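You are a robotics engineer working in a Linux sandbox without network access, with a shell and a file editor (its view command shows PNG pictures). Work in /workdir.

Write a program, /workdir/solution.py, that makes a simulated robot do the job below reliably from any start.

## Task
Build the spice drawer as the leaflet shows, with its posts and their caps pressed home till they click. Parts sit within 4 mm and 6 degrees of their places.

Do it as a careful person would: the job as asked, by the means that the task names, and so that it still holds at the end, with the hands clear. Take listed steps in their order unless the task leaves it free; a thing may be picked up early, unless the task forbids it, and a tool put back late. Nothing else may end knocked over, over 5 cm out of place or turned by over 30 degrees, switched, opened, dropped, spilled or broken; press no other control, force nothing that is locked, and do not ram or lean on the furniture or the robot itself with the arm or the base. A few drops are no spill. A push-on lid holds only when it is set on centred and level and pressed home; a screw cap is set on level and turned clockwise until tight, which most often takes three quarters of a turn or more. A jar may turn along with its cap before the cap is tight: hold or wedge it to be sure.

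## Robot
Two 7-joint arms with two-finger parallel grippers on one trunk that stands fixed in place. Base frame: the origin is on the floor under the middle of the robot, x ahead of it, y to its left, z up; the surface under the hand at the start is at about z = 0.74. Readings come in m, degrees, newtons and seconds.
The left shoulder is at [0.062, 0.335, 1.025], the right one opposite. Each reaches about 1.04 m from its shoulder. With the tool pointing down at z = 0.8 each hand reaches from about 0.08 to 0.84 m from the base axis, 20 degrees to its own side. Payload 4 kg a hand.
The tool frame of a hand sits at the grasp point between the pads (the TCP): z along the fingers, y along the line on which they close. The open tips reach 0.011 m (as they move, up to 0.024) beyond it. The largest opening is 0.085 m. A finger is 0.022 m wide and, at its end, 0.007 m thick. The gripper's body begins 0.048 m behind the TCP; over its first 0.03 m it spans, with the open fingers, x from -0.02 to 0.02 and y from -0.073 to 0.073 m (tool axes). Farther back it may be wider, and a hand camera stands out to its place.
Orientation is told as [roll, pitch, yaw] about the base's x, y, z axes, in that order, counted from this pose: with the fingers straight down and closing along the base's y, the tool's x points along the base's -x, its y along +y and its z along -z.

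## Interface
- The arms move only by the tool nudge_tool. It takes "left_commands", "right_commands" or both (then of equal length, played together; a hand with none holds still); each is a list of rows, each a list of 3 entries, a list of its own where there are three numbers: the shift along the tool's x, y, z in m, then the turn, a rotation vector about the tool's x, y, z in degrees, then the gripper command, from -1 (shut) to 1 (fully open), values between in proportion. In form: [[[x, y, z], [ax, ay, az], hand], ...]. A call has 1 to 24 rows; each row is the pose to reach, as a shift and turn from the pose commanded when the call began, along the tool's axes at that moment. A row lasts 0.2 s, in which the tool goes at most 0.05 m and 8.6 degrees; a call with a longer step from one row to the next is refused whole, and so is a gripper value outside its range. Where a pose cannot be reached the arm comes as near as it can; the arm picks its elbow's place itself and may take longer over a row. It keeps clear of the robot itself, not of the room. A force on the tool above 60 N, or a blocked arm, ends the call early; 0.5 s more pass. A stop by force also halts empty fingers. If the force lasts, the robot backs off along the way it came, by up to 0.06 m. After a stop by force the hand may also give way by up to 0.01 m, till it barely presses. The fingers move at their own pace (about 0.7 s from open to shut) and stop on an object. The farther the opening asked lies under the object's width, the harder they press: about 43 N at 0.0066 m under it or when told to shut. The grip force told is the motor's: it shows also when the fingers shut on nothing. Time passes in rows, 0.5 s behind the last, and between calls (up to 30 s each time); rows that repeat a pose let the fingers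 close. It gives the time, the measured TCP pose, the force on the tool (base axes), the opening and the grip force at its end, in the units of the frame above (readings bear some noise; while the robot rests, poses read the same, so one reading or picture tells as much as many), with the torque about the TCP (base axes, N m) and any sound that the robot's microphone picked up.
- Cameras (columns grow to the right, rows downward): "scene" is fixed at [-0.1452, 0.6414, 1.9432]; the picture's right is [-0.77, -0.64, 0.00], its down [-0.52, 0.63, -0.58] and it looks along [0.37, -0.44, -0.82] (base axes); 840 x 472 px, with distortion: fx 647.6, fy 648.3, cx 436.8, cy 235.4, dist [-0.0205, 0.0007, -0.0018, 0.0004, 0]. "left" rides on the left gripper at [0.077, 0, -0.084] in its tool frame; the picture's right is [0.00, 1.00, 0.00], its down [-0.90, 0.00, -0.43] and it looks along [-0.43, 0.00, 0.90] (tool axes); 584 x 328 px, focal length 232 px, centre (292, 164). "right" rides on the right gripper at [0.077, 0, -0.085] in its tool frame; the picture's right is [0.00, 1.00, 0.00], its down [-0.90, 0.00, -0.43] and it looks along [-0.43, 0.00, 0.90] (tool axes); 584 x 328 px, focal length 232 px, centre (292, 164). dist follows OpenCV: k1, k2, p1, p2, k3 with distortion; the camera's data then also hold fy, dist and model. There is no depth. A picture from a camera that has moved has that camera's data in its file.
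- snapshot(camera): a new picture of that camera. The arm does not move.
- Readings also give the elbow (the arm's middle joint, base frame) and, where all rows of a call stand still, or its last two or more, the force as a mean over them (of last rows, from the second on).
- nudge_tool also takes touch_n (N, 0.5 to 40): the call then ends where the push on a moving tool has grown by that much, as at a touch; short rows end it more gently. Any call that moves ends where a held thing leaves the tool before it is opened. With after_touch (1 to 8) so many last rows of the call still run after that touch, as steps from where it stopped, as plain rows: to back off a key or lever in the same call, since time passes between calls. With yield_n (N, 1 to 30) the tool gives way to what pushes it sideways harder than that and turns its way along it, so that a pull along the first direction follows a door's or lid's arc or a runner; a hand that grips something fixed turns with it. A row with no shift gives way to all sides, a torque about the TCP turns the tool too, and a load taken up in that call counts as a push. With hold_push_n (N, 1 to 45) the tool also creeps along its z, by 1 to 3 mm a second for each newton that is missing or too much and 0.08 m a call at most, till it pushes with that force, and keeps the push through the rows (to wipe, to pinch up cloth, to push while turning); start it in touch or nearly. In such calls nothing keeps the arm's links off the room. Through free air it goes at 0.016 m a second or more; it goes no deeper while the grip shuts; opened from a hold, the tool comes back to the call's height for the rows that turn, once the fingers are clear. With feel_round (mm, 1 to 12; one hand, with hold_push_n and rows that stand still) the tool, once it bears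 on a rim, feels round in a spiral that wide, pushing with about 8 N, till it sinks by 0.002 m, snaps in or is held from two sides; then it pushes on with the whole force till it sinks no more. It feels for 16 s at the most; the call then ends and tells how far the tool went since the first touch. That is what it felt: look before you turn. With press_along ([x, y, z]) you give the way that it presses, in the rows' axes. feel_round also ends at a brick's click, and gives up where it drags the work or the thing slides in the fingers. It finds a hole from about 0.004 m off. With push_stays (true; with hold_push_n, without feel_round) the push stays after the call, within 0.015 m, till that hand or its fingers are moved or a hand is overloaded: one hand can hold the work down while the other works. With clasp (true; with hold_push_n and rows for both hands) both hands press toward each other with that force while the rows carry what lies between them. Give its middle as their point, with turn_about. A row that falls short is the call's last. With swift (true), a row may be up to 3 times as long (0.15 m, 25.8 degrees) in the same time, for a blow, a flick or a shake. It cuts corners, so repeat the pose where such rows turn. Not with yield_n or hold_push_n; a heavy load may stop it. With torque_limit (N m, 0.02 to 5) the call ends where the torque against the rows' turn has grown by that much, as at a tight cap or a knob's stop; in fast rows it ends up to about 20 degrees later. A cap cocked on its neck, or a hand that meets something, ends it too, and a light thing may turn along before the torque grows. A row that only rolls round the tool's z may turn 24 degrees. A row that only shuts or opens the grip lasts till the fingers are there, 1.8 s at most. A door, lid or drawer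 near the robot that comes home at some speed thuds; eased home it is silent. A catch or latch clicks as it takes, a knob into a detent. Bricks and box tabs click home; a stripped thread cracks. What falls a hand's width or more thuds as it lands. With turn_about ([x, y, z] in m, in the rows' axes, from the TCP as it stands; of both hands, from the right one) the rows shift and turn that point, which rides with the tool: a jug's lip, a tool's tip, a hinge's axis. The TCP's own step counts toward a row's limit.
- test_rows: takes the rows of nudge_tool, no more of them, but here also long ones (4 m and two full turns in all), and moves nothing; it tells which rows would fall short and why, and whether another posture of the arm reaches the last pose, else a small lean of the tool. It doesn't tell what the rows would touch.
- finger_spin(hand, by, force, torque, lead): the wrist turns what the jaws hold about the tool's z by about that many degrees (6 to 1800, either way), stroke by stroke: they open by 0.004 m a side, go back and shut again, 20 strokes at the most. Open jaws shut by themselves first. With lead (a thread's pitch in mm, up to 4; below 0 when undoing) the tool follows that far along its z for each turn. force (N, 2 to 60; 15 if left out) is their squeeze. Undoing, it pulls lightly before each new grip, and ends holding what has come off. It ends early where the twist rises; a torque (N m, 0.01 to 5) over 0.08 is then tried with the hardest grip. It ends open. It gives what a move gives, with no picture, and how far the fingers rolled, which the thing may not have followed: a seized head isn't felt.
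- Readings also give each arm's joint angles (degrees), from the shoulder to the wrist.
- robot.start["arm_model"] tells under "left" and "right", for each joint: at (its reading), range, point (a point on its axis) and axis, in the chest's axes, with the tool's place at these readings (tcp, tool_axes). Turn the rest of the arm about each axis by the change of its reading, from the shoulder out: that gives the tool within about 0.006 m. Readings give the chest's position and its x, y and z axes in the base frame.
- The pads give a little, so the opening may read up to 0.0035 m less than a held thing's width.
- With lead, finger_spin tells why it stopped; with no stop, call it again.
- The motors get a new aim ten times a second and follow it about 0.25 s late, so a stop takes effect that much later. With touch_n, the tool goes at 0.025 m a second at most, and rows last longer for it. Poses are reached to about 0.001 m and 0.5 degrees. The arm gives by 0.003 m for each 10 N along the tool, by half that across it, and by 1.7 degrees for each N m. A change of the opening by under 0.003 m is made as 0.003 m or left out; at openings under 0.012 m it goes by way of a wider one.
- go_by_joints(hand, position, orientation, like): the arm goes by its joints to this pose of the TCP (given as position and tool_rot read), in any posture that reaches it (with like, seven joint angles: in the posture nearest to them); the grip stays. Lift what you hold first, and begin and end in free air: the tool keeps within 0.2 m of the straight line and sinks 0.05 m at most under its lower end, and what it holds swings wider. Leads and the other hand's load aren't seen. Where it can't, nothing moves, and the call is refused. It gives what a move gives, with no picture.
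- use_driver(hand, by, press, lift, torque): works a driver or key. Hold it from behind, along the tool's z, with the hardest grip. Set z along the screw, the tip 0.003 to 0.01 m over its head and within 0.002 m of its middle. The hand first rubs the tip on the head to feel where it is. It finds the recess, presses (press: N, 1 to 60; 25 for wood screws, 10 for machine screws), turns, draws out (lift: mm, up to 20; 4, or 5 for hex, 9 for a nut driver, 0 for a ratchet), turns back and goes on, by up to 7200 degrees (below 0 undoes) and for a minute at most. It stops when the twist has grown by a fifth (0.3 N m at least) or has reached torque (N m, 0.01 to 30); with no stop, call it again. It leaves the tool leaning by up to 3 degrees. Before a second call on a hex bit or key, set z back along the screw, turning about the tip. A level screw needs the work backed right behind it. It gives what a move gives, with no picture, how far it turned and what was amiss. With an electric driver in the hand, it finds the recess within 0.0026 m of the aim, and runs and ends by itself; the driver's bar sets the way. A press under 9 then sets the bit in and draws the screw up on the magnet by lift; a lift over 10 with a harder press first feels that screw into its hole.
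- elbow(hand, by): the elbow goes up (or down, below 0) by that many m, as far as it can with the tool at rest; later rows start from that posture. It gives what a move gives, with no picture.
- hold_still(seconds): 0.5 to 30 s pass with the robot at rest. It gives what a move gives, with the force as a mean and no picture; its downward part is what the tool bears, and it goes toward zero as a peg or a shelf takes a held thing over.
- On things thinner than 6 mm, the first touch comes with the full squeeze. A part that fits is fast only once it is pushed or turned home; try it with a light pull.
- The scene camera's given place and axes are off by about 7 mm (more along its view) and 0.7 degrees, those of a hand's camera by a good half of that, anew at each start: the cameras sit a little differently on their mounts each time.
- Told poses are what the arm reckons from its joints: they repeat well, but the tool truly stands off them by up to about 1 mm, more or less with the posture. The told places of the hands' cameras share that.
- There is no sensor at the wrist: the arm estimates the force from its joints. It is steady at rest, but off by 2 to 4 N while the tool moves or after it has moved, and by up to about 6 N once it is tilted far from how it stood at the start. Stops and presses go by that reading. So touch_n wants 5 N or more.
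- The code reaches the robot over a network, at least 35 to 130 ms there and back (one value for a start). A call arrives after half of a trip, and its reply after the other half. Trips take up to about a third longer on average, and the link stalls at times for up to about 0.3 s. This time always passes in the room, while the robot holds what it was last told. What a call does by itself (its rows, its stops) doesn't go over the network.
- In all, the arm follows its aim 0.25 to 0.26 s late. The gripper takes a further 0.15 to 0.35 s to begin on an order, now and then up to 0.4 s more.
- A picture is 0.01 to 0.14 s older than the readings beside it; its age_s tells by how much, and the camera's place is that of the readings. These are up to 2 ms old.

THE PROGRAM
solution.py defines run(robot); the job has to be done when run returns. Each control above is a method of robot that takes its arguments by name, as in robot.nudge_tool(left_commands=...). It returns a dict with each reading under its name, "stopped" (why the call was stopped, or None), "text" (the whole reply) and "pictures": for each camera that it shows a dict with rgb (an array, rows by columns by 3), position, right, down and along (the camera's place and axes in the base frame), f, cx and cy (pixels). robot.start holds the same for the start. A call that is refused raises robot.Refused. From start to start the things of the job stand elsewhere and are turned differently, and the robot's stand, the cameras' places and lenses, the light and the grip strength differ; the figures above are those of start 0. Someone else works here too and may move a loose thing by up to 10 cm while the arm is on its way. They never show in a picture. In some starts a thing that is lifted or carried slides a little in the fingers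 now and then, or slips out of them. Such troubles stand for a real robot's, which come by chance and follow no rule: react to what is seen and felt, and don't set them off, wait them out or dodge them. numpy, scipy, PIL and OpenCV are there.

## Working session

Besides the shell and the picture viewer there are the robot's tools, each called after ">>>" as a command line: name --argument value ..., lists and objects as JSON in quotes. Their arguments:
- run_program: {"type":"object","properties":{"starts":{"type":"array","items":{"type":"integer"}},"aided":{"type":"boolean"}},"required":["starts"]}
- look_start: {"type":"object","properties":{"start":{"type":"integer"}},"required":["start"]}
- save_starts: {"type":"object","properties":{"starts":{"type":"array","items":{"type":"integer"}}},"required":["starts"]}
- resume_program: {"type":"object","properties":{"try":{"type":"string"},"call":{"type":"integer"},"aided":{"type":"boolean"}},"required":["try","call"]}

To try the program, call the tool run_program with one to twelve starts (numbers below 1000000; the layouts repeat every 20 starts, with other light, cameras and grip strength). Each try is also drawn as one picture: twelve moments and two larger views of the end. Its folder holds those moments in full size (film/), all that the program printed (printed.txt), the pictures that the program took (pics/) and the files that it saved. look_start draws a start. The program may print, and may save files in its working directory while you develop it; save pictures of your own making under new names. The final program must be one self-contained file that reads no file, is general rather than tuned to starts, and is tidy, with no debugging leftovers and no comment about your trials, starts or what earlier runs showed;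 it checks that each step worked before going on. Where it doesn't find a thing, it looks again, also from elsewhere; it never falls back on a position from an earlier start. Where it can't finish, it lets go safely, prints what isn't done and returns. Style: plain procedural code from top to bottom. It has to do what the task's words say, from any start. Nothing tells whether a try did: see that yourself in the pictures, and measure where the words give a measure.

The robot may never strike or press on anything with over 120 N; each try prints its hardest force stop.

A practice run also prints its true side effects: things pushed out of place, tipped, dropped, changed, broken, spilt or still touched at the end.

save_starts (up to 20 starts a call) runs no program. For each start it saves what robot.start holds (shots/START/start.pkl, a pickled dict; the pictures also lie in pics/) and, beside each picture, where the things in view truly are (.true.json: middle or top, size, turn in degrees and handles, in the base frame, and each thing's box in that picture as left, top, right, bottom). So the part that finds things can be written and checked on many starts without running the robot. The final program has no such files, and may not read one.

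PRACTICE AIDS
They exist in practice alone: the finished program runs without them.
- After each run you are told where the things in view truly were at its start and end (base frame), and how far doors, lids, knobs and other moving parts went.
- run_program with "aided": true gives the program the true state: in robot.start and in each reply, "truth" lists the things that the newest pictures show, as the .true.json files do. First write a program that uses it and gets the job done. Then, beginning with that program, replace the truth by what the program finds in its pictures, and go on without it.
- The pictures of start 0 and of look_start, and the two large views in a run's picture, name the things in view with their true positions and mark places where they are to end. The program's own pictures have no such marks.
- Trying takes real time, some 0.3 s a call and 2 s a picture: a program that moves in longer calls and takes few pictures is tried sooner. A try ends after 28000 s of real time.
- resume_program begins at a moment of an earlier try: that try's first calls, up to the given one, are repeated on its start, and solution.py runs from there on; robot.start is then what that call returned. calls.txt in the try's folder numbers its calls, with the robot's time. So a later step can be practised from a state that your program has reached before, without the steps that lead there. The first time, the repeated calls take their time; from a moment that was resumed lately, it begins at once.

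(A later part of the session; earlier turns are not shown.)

```bash
cd /workdir && cat src/d_finding.py src/d_stray.py
```

```text
# ---------------------------------------------------------------- finding the parts

TABLE_Z, MAT_Z, RACK_Z = 0.740, 0.743, 0.744
CELL = 2 * MM
COUNTS = {"post": 4, "front": 1, "back": 1, "long divider": 1, "side": 2, "short divider": 3,
          "long rail": 2, "short rail": 2, "cap": 4}
COLOURS = {  # against the white of the bottom: log of brightness, log of red over blue
    "bottom": (0, 0), "post": (-0.3, -0.05), "front": (-0.5, -0.3), "back": (-0.55, 0.72),
    "side": (-0.55, 0.72), "short divider": (-1.05, 0.5), "long divider": (-1.05, 0.5),
    "long rail": (0, -0.05), "short rail": (0, -0.05), "cap": (-1.3, -0.1), "table": (-0.3, 0.3)}


def new_part(kind, place):
    return SimpleNamespace(kind=kind, shape=SHAPES[kind], place=place, built=False, checked=False)


def all_but(*parts):
    return [part for part in world.parts if not any(part is other for other in parts)]


def loose(kind=None):
    return [part for part in world.parts if not part.built and kind in (None, part.kind)]


def built(*kinds):
    return [part for part in world.parts if part.built and (not kinds or part.kind in kinds)]


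def lose(part):
    world.parts = all_but(part)
    world.lost.append(part)


def blockers_but(*parts):
    return [(part.place, part.shape.boxes) for part in all_but(*parts)]


def likeness(kind, colours, tolerance=0.6):
    logs = np.log(colours + 0.02)
    brightness, warmth = COLOURS[kind]
    return np.exp(-0.5 * ((logs.mean(-1) - brightness) / tolerance) ** 2
                  - 0.5 * ((logs[..., 0] - logs[..., 2] - warmth) / 0.18) ** 2)


def top_view(views, height, region):
    """The views laid onto a level plane: their mean edge field and colour, and their weight."""
    size = np.round((region[1] - region[0]) / (4 * CELL)).astype(int)
    coarse = np.stack(np.meshgrid(*map(np.arange, size)), axis=-1).reshape(-1, 2) * 4 + 1.5
    coarse = np.column_stack([coarse * CELL + region[0], np.full(len(coarse), height)])
    plane = np.array([[CELL, 0, region[0, 0]], [0, CELL, region[0, 1]], [0, 0, height], [0, 0, 1]])
    total = np.zeros((*4 * size[::-1], 6), np.float32)
    for view in views:
        camera = camera_of(view)
        pixels, depth = project(view, coarse)
        weight = 0.027 * (camera[2, 3] - height) / np.linalg.norm(coarse - camera[:3, 3], axis=1) ** 4
        near = in_picture(view, pixels, 8) & (depth > 0.02) & (weight > 0.08)
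        if not near.any():
            continue
        near[near] = ~hidden(view, coarse[near], blockers_but())
        weight = (np.minimum(weight, 1) * near).reshape(size[::-1]).astype(np.float32)
        weight = cv2.resize(cv2.erode(weight, np.ones((2, 2))), None, fx=4, fy=4)[..., None]
        lens = np.diag([view.focal, view.focal, 1.0])
        lens[:2, 2] = view.centre
        flat = cv2.warpPerspective(view.rgb, lens @ inverse(camera)[:3] @ plane, tuple(4 * size),
                                   flags=cv2.INTER_LINEAR | cv2.WARP_INVERSE_MAP)
        total += weight * np.dstack([edge_field(flat), flat / world.white[view.hand], 0 * weight + 1])
    weight = total[..., 5:]
    return total[..., :2] / (weight + 0.2), total[..., 2:5] / (weight + 1e-6), weight[..., 0]


def floors_of(kind):
    """Rails and caps are laid out on the table, the other parts mostly in racks."""
    return [TABLE_Z] if kind in ("long rail", "short rail", "cap") else [TABLE_Z, RACK_Z]


def likely_places(kind, views, region):
    """Where the top of an upright part shows its outline and colour, best first."""
    shape = SHAPES[kind]
    rest = pose((0, 0, (MAT_Z if kind == "bottom" else floors_of(kind)[-1]) - shape.low[2]))
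    points, directions = transform(rest, shape.points), shape.directions
    level = np.abs(directions[:, 2]) < 0.1
    level &= points[:, 2] > points[level, 2].max() - MM
    edges, colours, _ = top_view(views, points[level, 2].max(), region)
    rim, slants = points[level, :2], np.arctan2(directions[level, 1], directions[level, 0])
    middle, half = rim.mean(0), np.ptp(rim, axis=0) / 2
    face = middle + (rim - middle) * np.where(half < 4 * MM, 0, 0.7)
    outermost = np.abs(rim - middle) > half - MM
    around = (rim + 6 * MM * np.sign(rim - middle) * outermost)[outermost.any(1)]
    radius = int(np.linalg.norm(around, axis=1).max() / CELL) + 2
    maps = np.pad(np.dstack([edges, likeness(kind, colours)]), [(radius, radius)] * 2 + [(0, 0)])
    best = np.zeros(edges.shape[:2], np.float32)
    best_yaw = best.copy()
    for yaw in np.arange(0, np.pi, min(2 / radius, 0.15)):
        into_cells = np.array([[np.cos(yaw), np.sin(yaw)], [-np.sin(yaw), np.cos(yaw)]]) / CELL
        template = np.zeros((2 * radius + 1, 2 * radius + 1, 3), np.float32)
        for spots, channel, values in ((rim, 0, -np.cos(2 * (slants + yaw))),
                                       (rim, 1, -np.sin(2 * (slants + yaw))),
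                                       (face, 2, 0.7), (around, 2, -0.35)):
            columns, rows = np.round(spots @ into_cells + radius).astype(int).T
            np.add.at(template, (rows, columns, channel), values / len(spots))
        score = cv2.matchTemplate(maps, template, cv2.TM_CCORR)
        best_yaw[score > best], best = yaw, np.maximum(best, score)
    places = []
    while best.max() > 0.4 and len(places) < 16:
        row, column = np.unravel_index(best.argmax(), best.shape)
        cell, yaw = np.array([column, row]), best_yaw[row, column]
        places.append((best.max(), flat_pose(*region[0] + cell * CELL, 0, np.degrees(yaw)) @ rest))
        reach = 0.6 * radius * np.array([np.cos(yaw), np.sin(yaw)])
        cv2.line(best, np.int32(cell - reach), np.int32(cell + reach), 0, 12)
    return places


def nearest_views(views, point, count=8):
    views = [view for view in views if in_picture(view, project(view, point[None])[0], -40)[0]]
    return sorted(views, key=lambda view: np.linalg.norm(view.told[:3, 3] - point))[:count]


def refit(part, views, spans, *ignored):
    """Correct a loose part's pose; spans are along it, across it, up, and about the vertical."""
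    middle = middle_of(part)
    radius = np.linalg.norm(part.shape.high - part.shape.low) / 2
    frame = flat_pose(*middle, yaw_of(part.place))
    result = fit([(part.shape, part.place)], frame, nearest_views(views, middle), blockers_but(part, *ignored),
                 [*spans[:3], 0, 0, np.degrees(spans[3] / radius)], [3 * MM, 3 * MM, MM if spans[2] else 1e-5, 0.01, 0.01, 3])
    result.place = result.motion @ part.place
    return result


def overlaps(shape, place, margin):
    """Whether a part would be inside a known one, grown by the margin."""
    core = np.clip(shape.outline, shape.low + 2 * MM, shape.high - 2 * MM)
    return any((box_distance(transform(inverse(other.place) @ place, core), other.shape.hull).min(1)
                < margin).mean() > 0.1 for other in world.parts)


def find_upright(kind, views, region):
    """Add the parts of a kind that stand as they are laid out to the known ones."""
    shape = SHAPES[kind]
    for score, place in likely_places(kind, views, region):
        if len(loose(kind)) == COUNTS[kind] or overlaps(shape, place, 4 * MM):
            continue
        fits = [refit(new_part(kind, place @ pose(turn=(0, 0, turn))), views, np.array([6, 2, 3, 2]) * MM)
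                for turn in ((0, 180) if kind in ("front", "back") else (0,))]
        best = max(fits, key=lambda result: result.share)
        debug(kind, score, best.share, best.count, best.place[:3, 3], yaw_of(best.place))
        if best.share > 0.45:
            low = best.place[2, 3] + shape.low[2]
            floor = min(floors_of(kind), key=lambda height: abs(height - low))
            world.parts.append(new_part(kind, raised(best.place, floor - low)))
            if floor == RACK_Z:
                world.fixed.append(rack_under(world.parts[-1]))


def region_round(point, reach):
    return np.array([point[:2] - reach, point[:2] + reach])


def looking_at(point, distance, heading, tilt):
    """The tool pose whose camera looks at the point."""
    tool = tool_pose((0, 0, 0), heading, tilt)
    return shifted(tool, point - tool[:3, :3] @ (CAMERA_IN_TOOL + distance * CAMERA_VIEW))


def within_reach(hand, tool):
    """This pose, or one as near to it as the arm reaches with ease."""
    for _ in range(15):
        if strain_at(hand, tool) < 3:
            break
        tool = shifted(tool, 0.02 * unit((world.arms[hand][0] + [0.35, 0, 0] - tool[:3, 3]) * [1, 1, 0]))
    return tool


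def look_from(hand, tool):
    travel(hand, within_reach(hand, tool))
    return take_view(hand)


def look_round(hand, point):
    """Views of a point on the table, from above and from all sides."""
    cloud, views = obstacles(world.parts), []
    for lean in [(0, 0, 0)] + [(20 * np.cos(way), 20 * np.sin(way), 0) for way in np.arange(6) * np.pi / 3]:
        choices = []
        for heading in range(0, 360, 30):
            wanted = pose((*point[:2], TABLE_Z), lean) @ looking_at(np.zeros(3), 0.32, heading, 25)
            tool = within_reach(hand, raised(wanted, world.ceiling - SAFE_Z))
            choices.append((strain_at(hand, tool) + 25 * gap_between(wanted, tool)[0]
                            + gap_between(world.aim[hand], tool)[1] / 60, tool))
        for cost, tool in sorted(choices, key=lambda choice: choice[0]):
            if np.isfinite(cost) and clearance(tool, WIDE_OPEN, cloud) > 0.014 and arm_gap(hand, tool) > 0.16:
                views.append(look_from(hand, tool))
                break
    return views


def resting_pose(hand):
    return tool_pose((0.48 if holds(hand) else 0.33, 0.5 * SIDE[hand], 1.08), -110 * SIDE[hand], 0)


def go_to_rest(hand):
    if gap_between(world.aim[hand], resting_pose(hand))[0] > 2 * MM:
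        travel(hand, resting_pose(hand))


def find_bottom(hand):
    for x, y in (0.58, 0), (0.5, 0.15), (0.5, -0.15), (0.68, -0.1), (0.68, 0.1):
        point = np.array([x, y, TABLE_Z])
        view = look_from(hand, looking_at(point, 0.4, -90 * SIDE[hand], 25))
        for score, place in likely_places("bottom", [view], region_round(point, 0.36))[:1]:
            debug("bottom", score, place[:3, 3], yaw_of(place))
            if score > 0.7:
                return place, view
    raise Trouble("the drawer's bottom is not in sight")


def white_of(views, bottom):
    spots = transform(bottom, np.array([[0.06 * a, 0.04 * b, 0] for a, b in CORNERS]))
    return np.median([sample(view.rgb, project(view, spots)[0][None]) for view in views], axis=(0, 1, 2))


def survey(hand):
    """Look at the bottom from all round and over the hand's half of the table; calibrate."""
    bottom, view = find_bottom(hand)
    middle, side, views = bottom[:3, 3], SIDE[hand], [view]
    for distance, heading, tilt in (0.3, 130, 0), (0.3, 180, 0), (0.36, 90, 45), (0.3, 40, 10), (
            0.32, 0, 45), (0.25, -20, 20):
        views.append(look_from(hand, looking_at(middle, distance, -heading * side, tilt)))
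    for x, y in [(0.12, y) for y in (0.05, 0.2, 0.35, 0.5)] + [(-0.15, y) for y in (0.5, 0.35, 0.2, 0.05)]:
        views.append(look_from(hand, looking_at(middle + [x, y * side, 0], 0.35, -30 * side, 25)))
    go_to_rest(hand)
    world.camera_fix[hand] = np.eye(4)
    bottom = fit_camera(hand, views[:7], bottom)[0]
    bottom, share = fit_camera(hand, views, bottom)
    world.white[hand] = white_of(views[:7], bottom)
    debug(hand, share, bottom[:3, 3], yaw_of(bottom), world.camera_fix[hand][:3, 3] * 1e3)
    if share < 0.62:
        raise Trouble("the pictures of the drawer's bottom do not agree")
    return bottom, views


def map_table(views, region):
    """Find the bare stretches of the table, and the leaflet that leans behind the bottom."""
    colours, weight = top_view(views, TABLE_Z, region)[1:]
    logs = np.log(cv2.GaussianBlur(colours, (0, 0), 1) + 0.02)
    rough = np.linalg.norm(cv2.morphologyEx(logs, cv2.MORPH_GRADIENT, np.ones((3, 3))), axis=2) > 0.2
    bare = (likeness("table", colours, 1.5) > 0.5) & ~rough & (weight > 0.2)
    specks = cv2.connectedComponentsWithStats(np.uint8(~bare))
    bare |= specks[2][specks[1], cv2.CC_STAT_AREA] < 60
    world.room = cv2.distanceTransform(np.pad(np.uint8(bare), 1), cv2.DIST_L2, 5)[1:-1, 1:-1] * CELL
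    world.region = region

    paper = np.uint8((likeness("bottom", colours, 1.5) > 0.5) & (weight > 0.1))
    bottom = world.parts[0]
    outline = np.int32((transform(bottom.place, bottom.shape.outline)[:, :2] - region[0]) / CELL)
    cv2.fillConvexPoly(paper, cv2.convexHull(outline), 0)
    paper[:, :int(outline[:, 0].mean())] = 0
    paper = cv2.morphologyEx(paper, cv2.MORPH_OPEN, np.ones((11, 11)))
    rows = np.flatnonzero(paper.any(1))
    if len(rows) < 50:
        return
    edge = np.column_stack([paper[rows].argmax(1), rows]) * CELL + region[0]
    quarter = len(edge) // 4
    steps = edge[quarter:] - edge[:-quarter]
    frame = flat_pose(0, 0, TABLE_Z, -np.degrees(np.median(np.arctan2(steps[:, 0], steps[:, 1]))))
    edge = edge @ frame[:2, :2]
    foot = np.median(edge[:, 0])
    along = edge[np.abs(edge[:, 0] - foot) < 12 * MM, 1]
    up, along = (each.ravel() for each in np.meshgrid(
        np.arange(0, 0.32, 0.012), np.arange(along.min() - 0.01, along.max() + 0.02, 0.012)))
    world.fixed.append(transform(frame, np.column_stack([foot + 0.45 * up, along, 0.008 + 0.9 * up])))


# ---------------------------------------------------------------- finding what has fallen or been moved


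def straight_edges(view):
    """The rays to both ends of each straight edge in the picture."""
    logs = np.log(view.rgb + 25)
    detector = cv2.createLineSegmentDetector(scale=1.0, quant=1.5)
    found = []
    for channel in (100 * logs.mean(2) - 320, 250 * (logs[..., 0] - logs[..., 1]) + 100):
        lines = detector.detect(np.uint8(np.clip(cv2.GaussianBlur(channel, (0, 0), 0.8), 0, 255)))[0]
        found += [] if lines is None else list(lines.reshape(-1, 2, 2))
    ends = np.array([line for line in found if np.linalg.norm(line[0] - line[1]) > 14]).reshape(-1, 2, 2)
    return np.dstack([(ends - view.centre) / view.focal, np.ones((len(ends), 2))]) @ camera_of(view)[:3, :3].T


def support_along(view, points, directions, blur=0):
    """How clearly the view shows edges at these points (any array of them) that run these ways."""
    local = np.float32(transform(inverse(camera_of(view)), points))
    ways = np.float32(directions @ camera_of(view)[:3, :3])
    slope = local[..., :2] / np.maximum(local[..., 2:], MM)
    x, y = np.moveaxis(ways[..., :2] - slope * ways[..., 2:], -1, 0)
    pixels = (slope * view.focal + view.centre).reshape(-1, 2)
    rows = np.resize(pixels, (len(pixels) // 1000 + 1, 1000, 2))
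    field = sample(cv2.GaussianBlur(view.edges, (0, 0), blur) if blur else view.edges, rows)
    field = field.reshape(-1, 2)[:len(pixels)].reshape(slope.shape)
    return (field[..., 0] * (y * y - x * x) - field[..., 1] * 2 * x * y) / (x * x + y * y + 0.01)


def lines_in_space(views):
    """The ends of the straight edges that several views agree on and that no known part explains."""
    seen = [(camera_of(view)[:3, 3], straight_edges(view)) for view in views]
    lines, scores = [], []
    for eye, rays in seen:
        eyes = np.vstack([np.tile(other, (len(each), 1)) for other, each in seen if each is not rays]) - eye
        others = np.vstack([each for _, each in seen if each is not rays])
        planes = unit(np.cross(others[:, 0], others[:, 1]))
        offsets = (planes * eyes).sum(1)
        for pair in rays:
            ends = (offsets[:, None] / (planes @ pair.T + 1e-12))[..., None] * pair
            middles = ends.mean(1) - eyes
            between = (np.cross(others[:, 0], middles) * np.cross(middles, others[:, 1])).sum(1) > 0
            over_table = (np.abs(eye[2] + ends[..., 2] - TABLE_Z - 0.098) < 0.102).all(1)
            ends = eye + ends[between & over_table & (np.abs(offsets) > 0.025)]
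            if len(ends):
                points = np.linspace(ends[:, 0], ends[:, 1], 10, axis=1)[:, 1:-1]
                ways = unit(ends[:, 1:] - ends[:, :1])
                score = np.mean([support_along(view, points, ways) for view in views], axis=(0, 2))
                lines.append(ends[score.argmax()])
                scores.append(score.max())
    lines, scores, kept = np.reshape(lines, (-1, 2, 3)), np.array(scores), []
    for place, boxes in blockers_but():
        points = transform(inverse(place), np.linspace(lines[:, 0], lines[:, 1], 5).reshape(-1, 3))
        scores[(box_distance(points, boxes).min(1) < 2.5 * MM).reshape(5, -1).mean(0) > 0.7] = 0
    while scores.max(initial=0) > 0.25:
        start, end = lines[scores.argmax()]
        kept.append((start, end))
        in_line = np.linalg.norm(np.cross(lines - start, unit(end - start)), axis=2).max(1) < 2 * MM
        near = np.linalg.norm(lines.mean(1) - (start + end) / 2, axis=1) < np.linalg.norm(end - start)
        scores[in_line & near] = 0
    return kept


def outline_scores(half, places, views):
    """For each pose of a box about its middle, how well the edges that face the views match them."""
    points, directions = box_edges([np.array([-half, half])], lambda length: np.arange(0.1, 1, 0.2))
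    faces = np.sign(points) * (1 - directions)
    turns, middles = places[:, :3, :3].transpose(0, 2, 1), places[:, None, :3, 3]
    total, count = 0, 0
    for view in views:
        eyes = np.einsum("nij,nkj->nki", turns, camera_of(view)[:3, 3] - middles)
        facing = (faces * eyes > half).any(2) * np.sqrt(directions @ half)
        total += (facing * support_along(view, points @ turns + middles, directions @ turns)).sum(1)
        count += facing.sum(1)
    return total / count


def box_on(start, end, half, views):
    """The best pose of a box, long along its x, that has this line as an edge; with its score."""
    frame = pose((start + end) / 2, Rotation.align_vectors([unit(end - start)], [[1, 0, 0]])[0].as_rotvec(degrees=True))
    count = int(6.3 * np.linalg.norm(half[1:]) / (1.5 * MM)) + 12
    rolls = np.tile(np.eye(4), (count, 1, 1))
    rolls[:, :3, :3] = Rotation.from_rotvec(np.arange(count)[:, None] * [2 * np.pi / count, 0, 0]).as_matrix()
    places = np.concatenate([frame @ rolls @ pose(half * [0, 1, side]) for side in (-1, 1)])
    sunk = places[:, 2, 3] - np.abs(places[:, 2, 1:3]) @ half[1:] < TABLE_Z - 4 * MM
    places = places[(outline_scores(half, places, views) - sunk).argsort()[-2:]]
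    play = abs(half[0] - np.linalg.norm(end - start) / 2) + 6 * MM
    slides = np.array([pose((shift, 0, 0)) for shift in np.arange(-play, play, 1.5 * MM)])
    places = (places[:, None] @ slides).reshape(-1, 4, 4)
    scores = outline_scores(half, places, views)
    return scores.max(), places[scores.argmax()]


def settle(shape, place, frame, views, slide):
    """Correct a pose in all ways, searching so far along the frame's x."""
    result = fit([(shape, place)], frame, views, blockers_but(), [slide, 0, 0, 0, 0, 0], [3 * MM] * 3 + [5] * 3, 1)
    result.place, result.frame = result.motion @ place, result.motion @ frame
    return result


def colour_match(kind, half, place, views):
    """How much the faces that a box shows to the views have the colour of this kind of part."""
    spots = np.array([spot for spot in product((-1, -0.6, 0, 0.6, 1), repeat=3) if (np.abs(spot) == 1).sum() == 1])
    points, blockers = transform(place, spots * half), [*blockers_but(), (place, np.array([[-half, half]]))]
    total, count = 0, 1e-9
    for view in views:
        pixels = project(view, points)[0]
        areas = (np.abs(spots) == 1) @ (1 / half) * (in_picture(view, pixels) & ~hidden(view, points, blockers))
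        total += areas @ likeness(kind, sample(view.rgb, pixels[None])[0] / world.white[view.hand], 0.8)
        count += areas.sum()
    return total / count


def plausibility(part, place):
    """A part falls the shortest way, and more often the right way up."""
    shifts = transform(place, part.shape.corners) - transform(part.place, part.shape.corners)
    shifts[:, 2] -= shifts[:, 2].mean()
    return 10 * place[2, 2] - 0.2 * np.linalg.norm(shifts, axis=1).mean() / MM


def find_anywhere(part, lines, views, point):
    """The pose of a lost part near the point, from the lines that could be its long edges; or None."""
    body = part.shape.hull[0]
    half = np.sort(body[1] - body[0])[::-1] / 2
    plain = make_shape([np.array([-half, half])])
    guesses = [box_on(start, end, half, views) for start, end in lines
               if 0.4 < np.linalg.norm(end - start) / half[0] < 2.4]
    places = []
    for _, place in sorted(guesses, key=lambda guess: -guess[0]):
        if len(places) < 12 and not overlaps(plain, place, 0) and all(
                gap_between(place, other)[0] > 2 * MM for other in places):
            places.append(place)
    boxes = [settle(plain, place, place, views, 0) for place in places]
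    flips = [turn @ pose(-body.mean(0)) for turn in QUARTER_TURNS
             if np.allclose(np.abs(turn[:3, :3] @ (body[1] - body[0])), 2 * half)]
    best, least = None, 0.17
    for each in sorted(boxes, key=lambda result: -result.merit)[:4]:
        result = max((settle(part.shape, each.place @ flip, each.place, views, 10 * MM) for flip in flips),
                     key=lambda result: result.merit + plausibility(part, result.place))
        quality = (result.share * outline_scores(half, result.frame[None], views)[0]
                   * colour_match(part.kind, half, result.frame, views) ** 0.25
                   * np.exp(-(np.linalg.norm(result.frame[:2, 3] - point[:2]) / 0.25) ** 2))
        debug("  candidate", part.kind, quality, result.share, result.frame[:3, 3], result.place[2, :3])
        if quality > least and not overlaps(plain, result.frame, 0):
            best, least = result.place, quality
    return best


def drawer_guess(views):
    """The motion on the table after which the drawer's edges best match the views."""
    bottom, parts = world.parts[0].place, built()
    seen = []
    for view in views[::2]:
        points, directions = visible_edges(view, [(part.shape, part.place) for part in parts], [])
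        step = len(points) // 250 + 1
        seen.append((view, points[::step], directions[::step]))
    shifts = np.array(list(product(*[np.arange(-0.125, 0.126, 0.005)] * 2, [0])))
    guesses = []
    for yaw in range(-30, 31, 2):
        turn = moved_by(bottom, np.array([0, 0, 0, 0, 0, yaw]))
        total = sum(support_along(view, transform(turn, points) + shifts[:, None], directions @ turn[:3, :3].T, 1.5).sum(1)
                    for view, points, directions in seen)
        guesses.append((total.max(), shifted(turn, shifts[total.argmax()])))
    return max(guesses, key=lambda guess: guess[0])[1]
```

```bash
cd /workdir && cat src/e_planning.py
```

```text
# ---------------------------------------------------------------- planning

SAFE_Z = 0.87  # above the finished drawer
CLICKING = ("post", "cap")
CAP_SEAT = 81.5
HANDOVER_COST = 5


def slot(x, y, z=0, yaw=0):
    return flat_pose(x * MM, y * MM, z * MM, yaw)


STEPS = [  # the leaflet's steps, with the places in the bottom's frame; the front is at -y
    ("post", [slot(a * HOLE_X, b * HOLE_Y) for a, b in CORNERS]),
    ("front", [slot(0, -HOLE_Y)]),
    ("back", [slot(0, HOLE_Y, yaw=180)]),
    ("side", [slot(a * HOLE_X, 0, yaw=90) for a in (-1, 1)]),
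    ("short divider", [slot(a * PITCH, 0, yaw=90) for a in (-1, 0, 1)]),
    ("long divider", [slot(0, 0)]),
    ("long rail", [slot(0, b * HOLE_Y, 66) for b in (-1, 1)]),
    ("short rail", [slot(a * HOLE_X, 0, 66, 90) for a in (-1, 1)]),
    ("cap", [slot(a * HOLE_X, b * HOLE_Y, CAP_SEAT) for a, b in CORNERS]),
]


def turns_alike(kind):
    """The turns about the vertical that leave a part as it is."""
    count = {"post": 4, "cap": 4, "front": 1, "back": 1}.get(kind, 2)
    return [pose(turn=(0, 0, 360 * index / count)) for index in range(count)]


def cloud_below(points):
    """The points and all below them: what a hand can meet that comes from above."""
    drops = np.arange(0, points[:, 2].max() - TABLE_Z, 8 * MM)
    cloud = (points - drops[:, None, None] * [0, 0, 1]).reshape(-1, 3)
    return cloud[cloud[:, 2] > TABLE_Z]


def obstacles(parts):
    clouds = [cloud_below(transform(part.place, part.shape.outline)) for part in parts]
    return np.vstack([np.zeros((0, 3)), *clouds, *world.fixed])


def rack_under(part):
    """Points on the rack that holds a post or panel."""
    half = part.shape.high[0] / MM
    rack = [box(21, 21, (0, 22))] if part.kind == "post" else [
        box(half - 20, 20, (0, 4)), *(box((a * (half - 46), a * (half - 30)), 20, (0, 24)) for a in (-1, 1))]
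    foot = flat_pose(*part.place[:2, 3], TABLE_Z, yaw_of(part.place))
    return cloud_below(transform(foot, box_edges(rack, shares_for_touching)[0]))


def clearance(tool, opening, cloud):
    points = transform(inverse(tool), cloud)
    points = points[(np.abs(points[:, :2]) < [0.125, 0.095]).all(1) & (points[:, 2] < 0.04)]
    return box_distance(points, hand_boxes(opening)).min() if len(points) else 0.015


def floor_gap(tool, opening):
    """How far the hand is from the table and from the drawer's bottom."""
    corners, bottom = transform(tool, box_corners(hand_boxes(opening))), world.parts[0]
    return min(corners[:, 2].min() - TABLE_Z,
               box_distance(transform(inverse(bottom.place), corners), bottom.shape.hull).min())


def aloft(tool, grasp):
    """The tool raised until it and the part in its grasp are above everything else."""
    corners = np.vstack([transform(inverse(grasp.tool), grasp.shape.corners), box_corners(hand_boxes(grasp.width))])
    return raised(tool, world.ceiling - transform(tool, corners)[:, 2].min())


def fingers_fit(tool, width, shape):
    """Whether nothing but the pads meets the part itself."""
    distances = box_distance(transform(inverse(tool), shape.outline), hand_boxes(width + MM))
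    return distances[:, :2].min() > 0 and distances[:, 2:].min() > 0.4 * MM


def depths_for(kind, height):
    """How far below a part's top the finger tips may go, in mm, best first."""
    if height > 40:
        return {"post": [36, 20, 8], "front": [21]}.get(kind, [32, 24, 17])
    return [min(height - 2, 24)] if height > 8 else [height + 5, height - 1]


@cache
def grasps_on(kind, face):
    """Ways to take a part that has this face up: the tool in the part's frame, the width, and a cost."""
    shape, rest = SHAPES[kind], FACES[face]
    corners = transform(rest, shape.hull[0])
    middle, size = corners.mean(0), np.abs(corners[1] - corners[0]).round(5)
    depths, grasps = depths_for(kind, size[2] / MM), []
    for heading, offset, depth, tilt in product(
            range(0, 360, 90), (0, 32.5, -32.5, 55, -55, 97, -97), depths, range(-45, 56, 10)):
        length, width = size[1::-1] if heading % 180 else size[:2]
        if width > 0.07 or abs(offset) * MM > 0.4 * length:
            continue
        corner = FINGER_HALF_WIDTH * abs(np.sin(np.radians(tilt)))
        down = depth * MM - corner
        tips = (offset * MM + np.tan(np.radians(tilt)) * down / 2, 0, size[2] / 2 - down)
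        tool = inverse(rest) @ flat_pose(*middle, heading) @ tool_pose(tips, 0, tilt) @ pose((0, 0, -finger_reach(width)))
        cost = ((offset - 5) / 60) ** 2 + (depths[0] - depth) / 20 + 2 * (corner / (depth * MM)) ** 2
        if cost < 8 and fingers_fit(tool, width, shape):
            grasps.append(SimpleNamespace(tool=tool, width=width, cost=cost, shape=shape, face=face))
    return grasps


def pose_cost(hand, tool, grasp, best_tilt):
    """How awkward it is for the arm to bring the tool down to this pose."""
    tilt = tilt_of(tool)
    if abs(tilt) > 65 or abs(tool[2, 1]) > 0.82:
        return np.inf
    strain = strain_at(hand, tool)
    if np.isfinite(strain):
        strain = max(strain, strain_at(hand, aloft(tool, grasp)))
    return strain + ((tilt - best_tilt) / 35) ** 2 + max(-tilt, 0) / 10 + 3 * tool[2, 1] ** 2


def way_out(tool):
    """The steepest way up that keeps the pads in their planes."""
    return unit(np.array([0, 0, 1]) - tool[2, 1] * tool[:3, 1])


def room_for(tool, grasp, cloud):
    """The opening with which the hand fits in here, and a cost for a tight fit."""
    way = [tool] + [shifted(tool, step * way_out(tool)) for step in (0.02, 0.04) if abs(tool[2, 1]) > 0.25]
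    for margin, least, cost in (8 * MM, 3 * MM, 0), (4 * MM, 3 * MM, 1), (2.5 * MM, 0, 4):
        opening = grasp.width + 2 * margin
        if floor_gap(tool, opening) > 0 and (gap := min(clearance(each, opening, cloud) for each in way)) > least:
            return opening, cost + max(1 - gap / (10 * MM), 0)
    return None, np.inf


def leaning(tool, width, lean):
    """The tool rolled about the finger tips; the fingers right the part as they close."""
    tips = pose((0, 0, finger_reach(width)))
    return raised(tool @ tips @ pose(turn=(lean, 0, 0)) @ inverse(tips),
                  (width / 2 + 15 * MM) * abs(np.sin(np.radians(lean))))


def changed(plan, **changes):
    return SimpleNamespace(**{**vars(plan), **changes})


def pick_options(part):
    """The grasps that the arms can reach, each with its hand; for a part in hand, just that hold."""
    if world.held and world.held.part is part:
        return [changed(world.held, source=world.aim[world.held.hand], cost=0, taker=None)]
    grasps = [grasp for face, rest in enumerate(FACES) if part.place[2, :3] @ rest[2, :3] > 0.5
              for grasp in grasps_on(part.kind, face)]
    options = []
    for hand, grasp, lean in product(HANDS, grasps, (0, -12, 12) if "rail" in part.kind else (0,)):
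        source = leaning(part.place @ grasp.tool, grasp.width, lean)
        cost = grasp.cost + abs(lean) / 3 + pose_cost(hand, source, grasp, 10)
        cost += sum(np.exp(-(np.linalg.norm(source[:3, 3] - spot) / 0.02) ** 2) for spot in world.missed)
        if cost < 12:
            options.append(SimpleNamespace(
                part=part, hand=hand, grasp=grasp, lean=lean, source=source, cost=cost, taker=None))
    return options


def placings(options, target):
    """The ways in which the holds can set their part on the target, cheapest first."""
    plans = []
    for option in options:
        for turn in turns_alike(option.part.kind):
            tool = target @ turn @ option.grasp.tool
            cost = option.cost + pose_cost(option.hand, tool, option.grasp, 10 if option.part.kind in CLICKING else 15)
            if cost < 14:
                plans.append(changed(option, cost=cost, turn=turn, goal=tool))
    return sorted(plans, key=lambda plan: plan.cost)


def plan_move(options, target, cloud):
    """The cheapest way for one hand to take a part to the target, or None."""
    best = None
    for plan in placings(options, target):
        if best and plan.cost > best.cost:
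            break
        plan.opening, at_source = room_for(plan.source, plan.grasp, cloud)
        if plan.opening:
            plan.release, at_target = room_for(plan.goal, plan.grasp, cloud)
            plan.cost += at_source + at_target + gap_between(plan.source, plan.goal)[1] / 360
            if plan.release and (not best or plan.cost < best.cost):
                best = plan
    return best


def with_room(plans, where, cloud):
    """The cheapest of the plans whose hand fits in at one of their poses, with that opening."""
    result = []
    for plan in sorted(plans, key=lambda plan: plan.cost):
        opening, cost = room_for(getattr(plan, where), plan.grasp, cloud)
        if opening:
            result.append(changed(plan, opening=opening, release=opening, cost=plan.cost + cost))
        if len(result) == 150:
            break
    return result


@cache
def hand_points(opening):
    return box_edges(hand_boxes(opening), lambda length: np.linspace(0, 1, int(length / 0.012) + 2))[0]


def passing_opening(plan):
    return plan.grasp.width + 16 * MM


def hands_apart(first, second):
    """Whether one hand can come and go while the other holds the same part."""
    other = inverse(first.grasp.tool) @ second.grasp.tool
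    return all(box_distance(transform(pose((0, 0, back)) @ other, hand_points(passing_opening(second))),
                            hand_boxes(passing_opening(first))).min() > 0.012 for back in (0, 0.025, 0.05))


def plan_meeting(giver, taker):
    """A pose of the part in the air at which both arms reach it with ease, each from its side; or None."""
    angles = list(product(range(0, 360, 20), range(-80, 81, 20), range(0, 360, 20)))
    turns = Rotation.from_euler("xyz", angles, degrees=True)
    suits = np.minimum(*(turns.apply(plan.grasp.tool[:3, 2]) @ [0.35, -0.65 * SIDE[plan.hand], -0.65]
                         for plan in (giver, taker)))
    middle, choices = (giver.grasp.tool[:3, 3] + taker.grasp.tool[:3, 3]) / 2, []
    for turn, x in product(turns[np.argsort(-suits)[:80]].as_rotvec(degrees=True), (0.45, 0.55)):
        meeting = pose((x, 0, 1), turn) @ pose(-middle)
        tools = [meeting @ plan.grasp.tool for plan in (giver, taker)]
        lift = 0.03 + max(aloft(tool, plan.grasp)[2, 3] - tool[2, 3] for tool, plan in zip(tools, (giver, taker)))
        strain = sum(strain_at(plan.hand, raised(each, lift)) for tool, plan in zip(tools, (giver, taker))
                     for each in (tool, backed_off(tool)))
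        choices.append((strain, raised(meeting, lift)))
    for strain, meeting in sorted(choices, key=lambda choice: choice[0])[:20]:
        if strain < 5 and way_to_rest_is_clear(giver, taker, meeting) and way_to_rest_is_clear(taker, giver, meeting):
            return meeting
    return None


def way_to_rest_is_clear(leaver, holder, meeting):
    cloud = np.vstack([transform(meeting, holder.grasp.shape.outline), *world.fixed,
                       transform(meeting @ holder.grasp.tool, hand_points(holder.grasp.width))])
    start = backed_off(meeting @ leaver.grasp.tool)
    steps = [start, *route(leaver.hand, start, resting_pose(leaver.hand))]
    return all(clearance(tool, passing_opening(leaver), cloud) > 0.014
               for first, second in zip(steps, steps[1:]) for tool in line_to(first, second, 0.04))


def plan_handover(options, target, cloud):
    """The cheapest way for one hand to take a part and for the other to set it on the target, or None."""
    part = options[0].part
    holds_on = [SimpleNamespace(part=part, hand=hand, grasp=grasp, cost=grasp.cost, taker=None)
                for hand, grasp in product(HANDS, grasps_on(part.kind, 0))]
    pairs = []
    for hand in HANDS:
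        givers = with_room([option for option in options if option.hand == hand], "source", cloud)
        takers = placings([hold for hold in holds_on if hold.hand != hand], target) if givers else []
        pairs += product(givers, with_room(takers, "goal", cloud))
    tried = 0
    for giver, taker in sorted(pairs, key=lambda pair: pair[0].cost + pair[1].cost)[:4000]:
        if hands_apart(giver, taker) and hands_apart(taker, giver):
            if (meeting := plan_meeting(giver, taker)) is not None:
                return changed(giver, taker=taker, meeting=meeting, cost=giver.cost + taker.cost + HANDOVER_COST)
            if (tried := tried + 1) > 25:
                break
    return None


def cheapest(plans):
    return min(filter(None, plans), key=lambda plan: plan.cost, default=None)


def plan_delivery(part, target):
    """The best way to get a part to the target, with one hand or from hand to hand; or None."""
    options, cloud = pick_options(part), obstacles(all_but(part))
    direct = plan_move(options, target, cloud)
    if not options or direct and direct.cost < HANDOVER_COST + 2:
        return direct
    return cheapest([direct, plan_handover(options, target, cloud)])


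def direct_cost(part, targets, cloud):
    options = pick_options(part)
    plan = cheapest(plan_move(options, target, cloud) for target in targets)
    return plan.cost if plan else np.inf


def is_in_the_way(part):
    """Whether a part lies on the drawer's site, or so near that it will be hard to take in its turn."""
    own = transform(inverse(world.site) @ part.place, part.shape.outline) * [1, 1, 0]
    distance = box_distance(own, SHAPES["bottom"].hull).min()
    if not 8 * MM < distance < 0.1:
        return distance < 0.1
    order = [kind for kind, _ in STEPS]
    step = order.index(part.kind)
    others = [new_part(kind, world.site @ place) for kind, places in STEPS[:step] for place in places]
    others += [other for other in loose() if order.index(other.kind) >= step and other is not part]
    targets = [world.site @ place for place in STEPS[step][1]]
    return direct_cost(part, targets, obstacles([new_part("bottom", world.site), *others])) > 3.5


def room_under(shape, place):
    """How far the part would be from all that is not bare table."""
    cells = np.int32((transform(place, shape.outline[::5])[:, :2] - world.region[0]) / CELL)
    cells = np.clip(cells, 0, np.array(world.room.shape[::-1]) - 1)
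    return world.room[cells[:, 1], cells[:, 0]].min()


def plan_parking(part):
    """A way to take the part to a spot on the table from which it is easily built in; or None."""
    options, cloud = pick_options(part), obstacles(all_but(part))
    if not options:
        return None
    drawer = [new_part(kind, world.site @ place) for kind, places in STEPS[:1] + STEPS[6:8] for place in places]
    later = np.vstack([cloud, obstacles(drawer)])
    targets = [world.site @ place for place in dict(STEPS)[part.kind]]
    rest = FACES[cheapest(options).grasp.face]
    rest = raised(rest, TABLE_Z - transform(rest, part.shape.corners)[:, 2].min())
    spots = np.argwhere(world.room[::20, ::20] > 0.02)[:, ::-1] * 20 * CELL + world.region[0]
    effort = np.linalg.norm(spots - part.place[:2, 3], axis=1) + np.linalg.norm(np.abs(spots) - [0.48, 0.3], axis=1)
    best, tried = None, 0
    for spot, yaw in product(spots[effort.argsort()], range(0, 360, 45)):
        place = flat_pose(*spot, 0, yaw) @ rest
        near = transform(inverse(place), later[np.linalg.norm(later[:, :2] - spot, axis=1) < 0.2])
        if room_under(part.shape, place) < 12 * MM or box_distance(near, part.shape.hull).min(initial=1) < 30 * MM:
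            continue
        if plan := plan_move(options, place, cloud):
            plan.place = place
            plan.cost += min(direct_cost(new_part(part.kind, place), targets, later), 2 * HANDOVER_COST)
            best = cheapest([best, plan])
        tried += 1
        if tried > 300 or best and best.cost < cheapest(options).cost + 1 + tried / 10:
            break
    return best


def choose_site():
    """Where the drawer has to be for all walls to be in reach: as near as can be to where it is."""
    bottom = world.parts[0]
    walls = [(pick_options(part), places) for kind, places in STEPS[1:4] for part in loose(kind)[:1]]
    cloud = obstacles([part for part in loose() if part.shape.high[2] > 0.03])
    sites = []
    for pull, turn in sorted(product((0, 15, 30, 44), (0, -5, 5, -10, 10)),
                             key=lambda move: move[0] + 5 * abs(move[1])):
        site = shifted(bottom.place, (-pull * MM, 0, 0)) @ pose(turn=(0, 0, turn))
        if sites and box_distance(transform(inverse(site), cloud), bottom.shape.hull).min() < 8 * MM:
            continue
        plans = [plan_move(options, site @ place, cloud[:0]) for options, places in walls for place in places]
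        costs = [plan.cost if plan else 20 for plan in plans]
        sites.append((sum(costs), site))
        if max(costs, default=0) < 2.5:
            return site
    return min(sites, key=lambda entry: entry[0])[1]


def arm_points(hand, tool):
    """Points along the arm that holds its tool so."""
    shoulder, lengths = world.arms[hand]
    wrist = tool[:3, 3] - lengths[2] * tool[:3, 2]
    elbow = (shoulder + wrist) / 2 + [0, 0.1 * SIDE[hand], 0.25]
    return np.vstack([np.linspace(elbow, wrist, 6), np.linspace(wrist, tool[:3, 3], 6),
                      transform(tool, CAMERA_IN_TOOL)])


def blur_from(hand, tool, part, worker):
    """How vaguely the camera of this tool would show how the part sits in the worker's fingers."""
    last = world.last_view[hand]
    view = SimpleNamespace(**vars(last))
    view.told = tool @ inverse(last.tool) @ last.told
    view.hands = [(tool, hand_boxes(WIDE_OPEN)[:11]), (worker, hand_boxes(opening_of(OTHER[hand])))]
    points, directions = visible_edges(view, [(part.shape, part.place)], blockers_but(world.held.part))
    if len(points) < 20:
        return np.inf
    _, normals, jacobian = edge_geometry(view, points, directions, worker)
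    rows = np.einsum("ni,nij->nj", normals, jacobian)[:, [0, 2, 4]] * [1, 1, 1 / np.radians(part.shape.high.max())]
    return np.sqrt(len(part.shape.points) * np.trace(np.linalg.inv(rows.T @ rows + np.eye(3)))) / (5 * MM)


def arm_gap(hand, tool):
    """How far the arm would be from the other one."""
    others = arm_points(OTHER[hand], world.aim[OTHER[hand]])
    return np.linalg.norm(arm_points(hand, tool)[:, None] - others, axis=2).min()


def watching_poses(hand, part):
    """Where the free hand can watch the other one at work, best first."""
    middle, worker, choices = middle_of(part), world.aim[OTHER[hand]], []
    for bearing, (out, up), lean, heading in product(
            range(0, 360, 30), ((0.21, 0.15), (0.28, 0.17), (0.26, 0.26)), (25, 50), range(0, 360, 45)):
        stand = flat_pose(*middle, bearing) @ pose((out, 0, up), (0, lean, 0))
        tool = stand @ tool_pose((0, 0, 0), heading, 10) @ pose(-CAMERA_IN_TOOL)
        if tool[2, 3] < world.ceiling + 0.02 or tool[0, 3] < 0.2 or (gap := arm_gap(hand, tool)) < 0.16:
            continue
        if (strain := strain_at(hand, tool)) < 1.5:
            crossing = max((middle[1] - stand[1, 3]) * SIDE[hand], 0)
            choices.append((blur_from(hand, tool, part, worker) + strain / 2 + 5 * crossing + 10 * max(0.2 - gap, 0)
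                            + gap_between(world.aim[hand], tool)[1] / 300, tool))
    cloud = obstacles(world.parts)
    for cost, tool in sorted(choices, key=lambda choice: choice[0])[:30]:
        way = line_to(world.aim[hand], tool, 0.05)
        if np.isfinite(cost) and clearance(tool, opening_of(hand), cloud) > 0.014 and all(
                arm_gap(hand, step) > 0.14 for step in way[len(way) // 3:]):
            debug("  watch", cost, tool[:3, 3])
            yield tool
```

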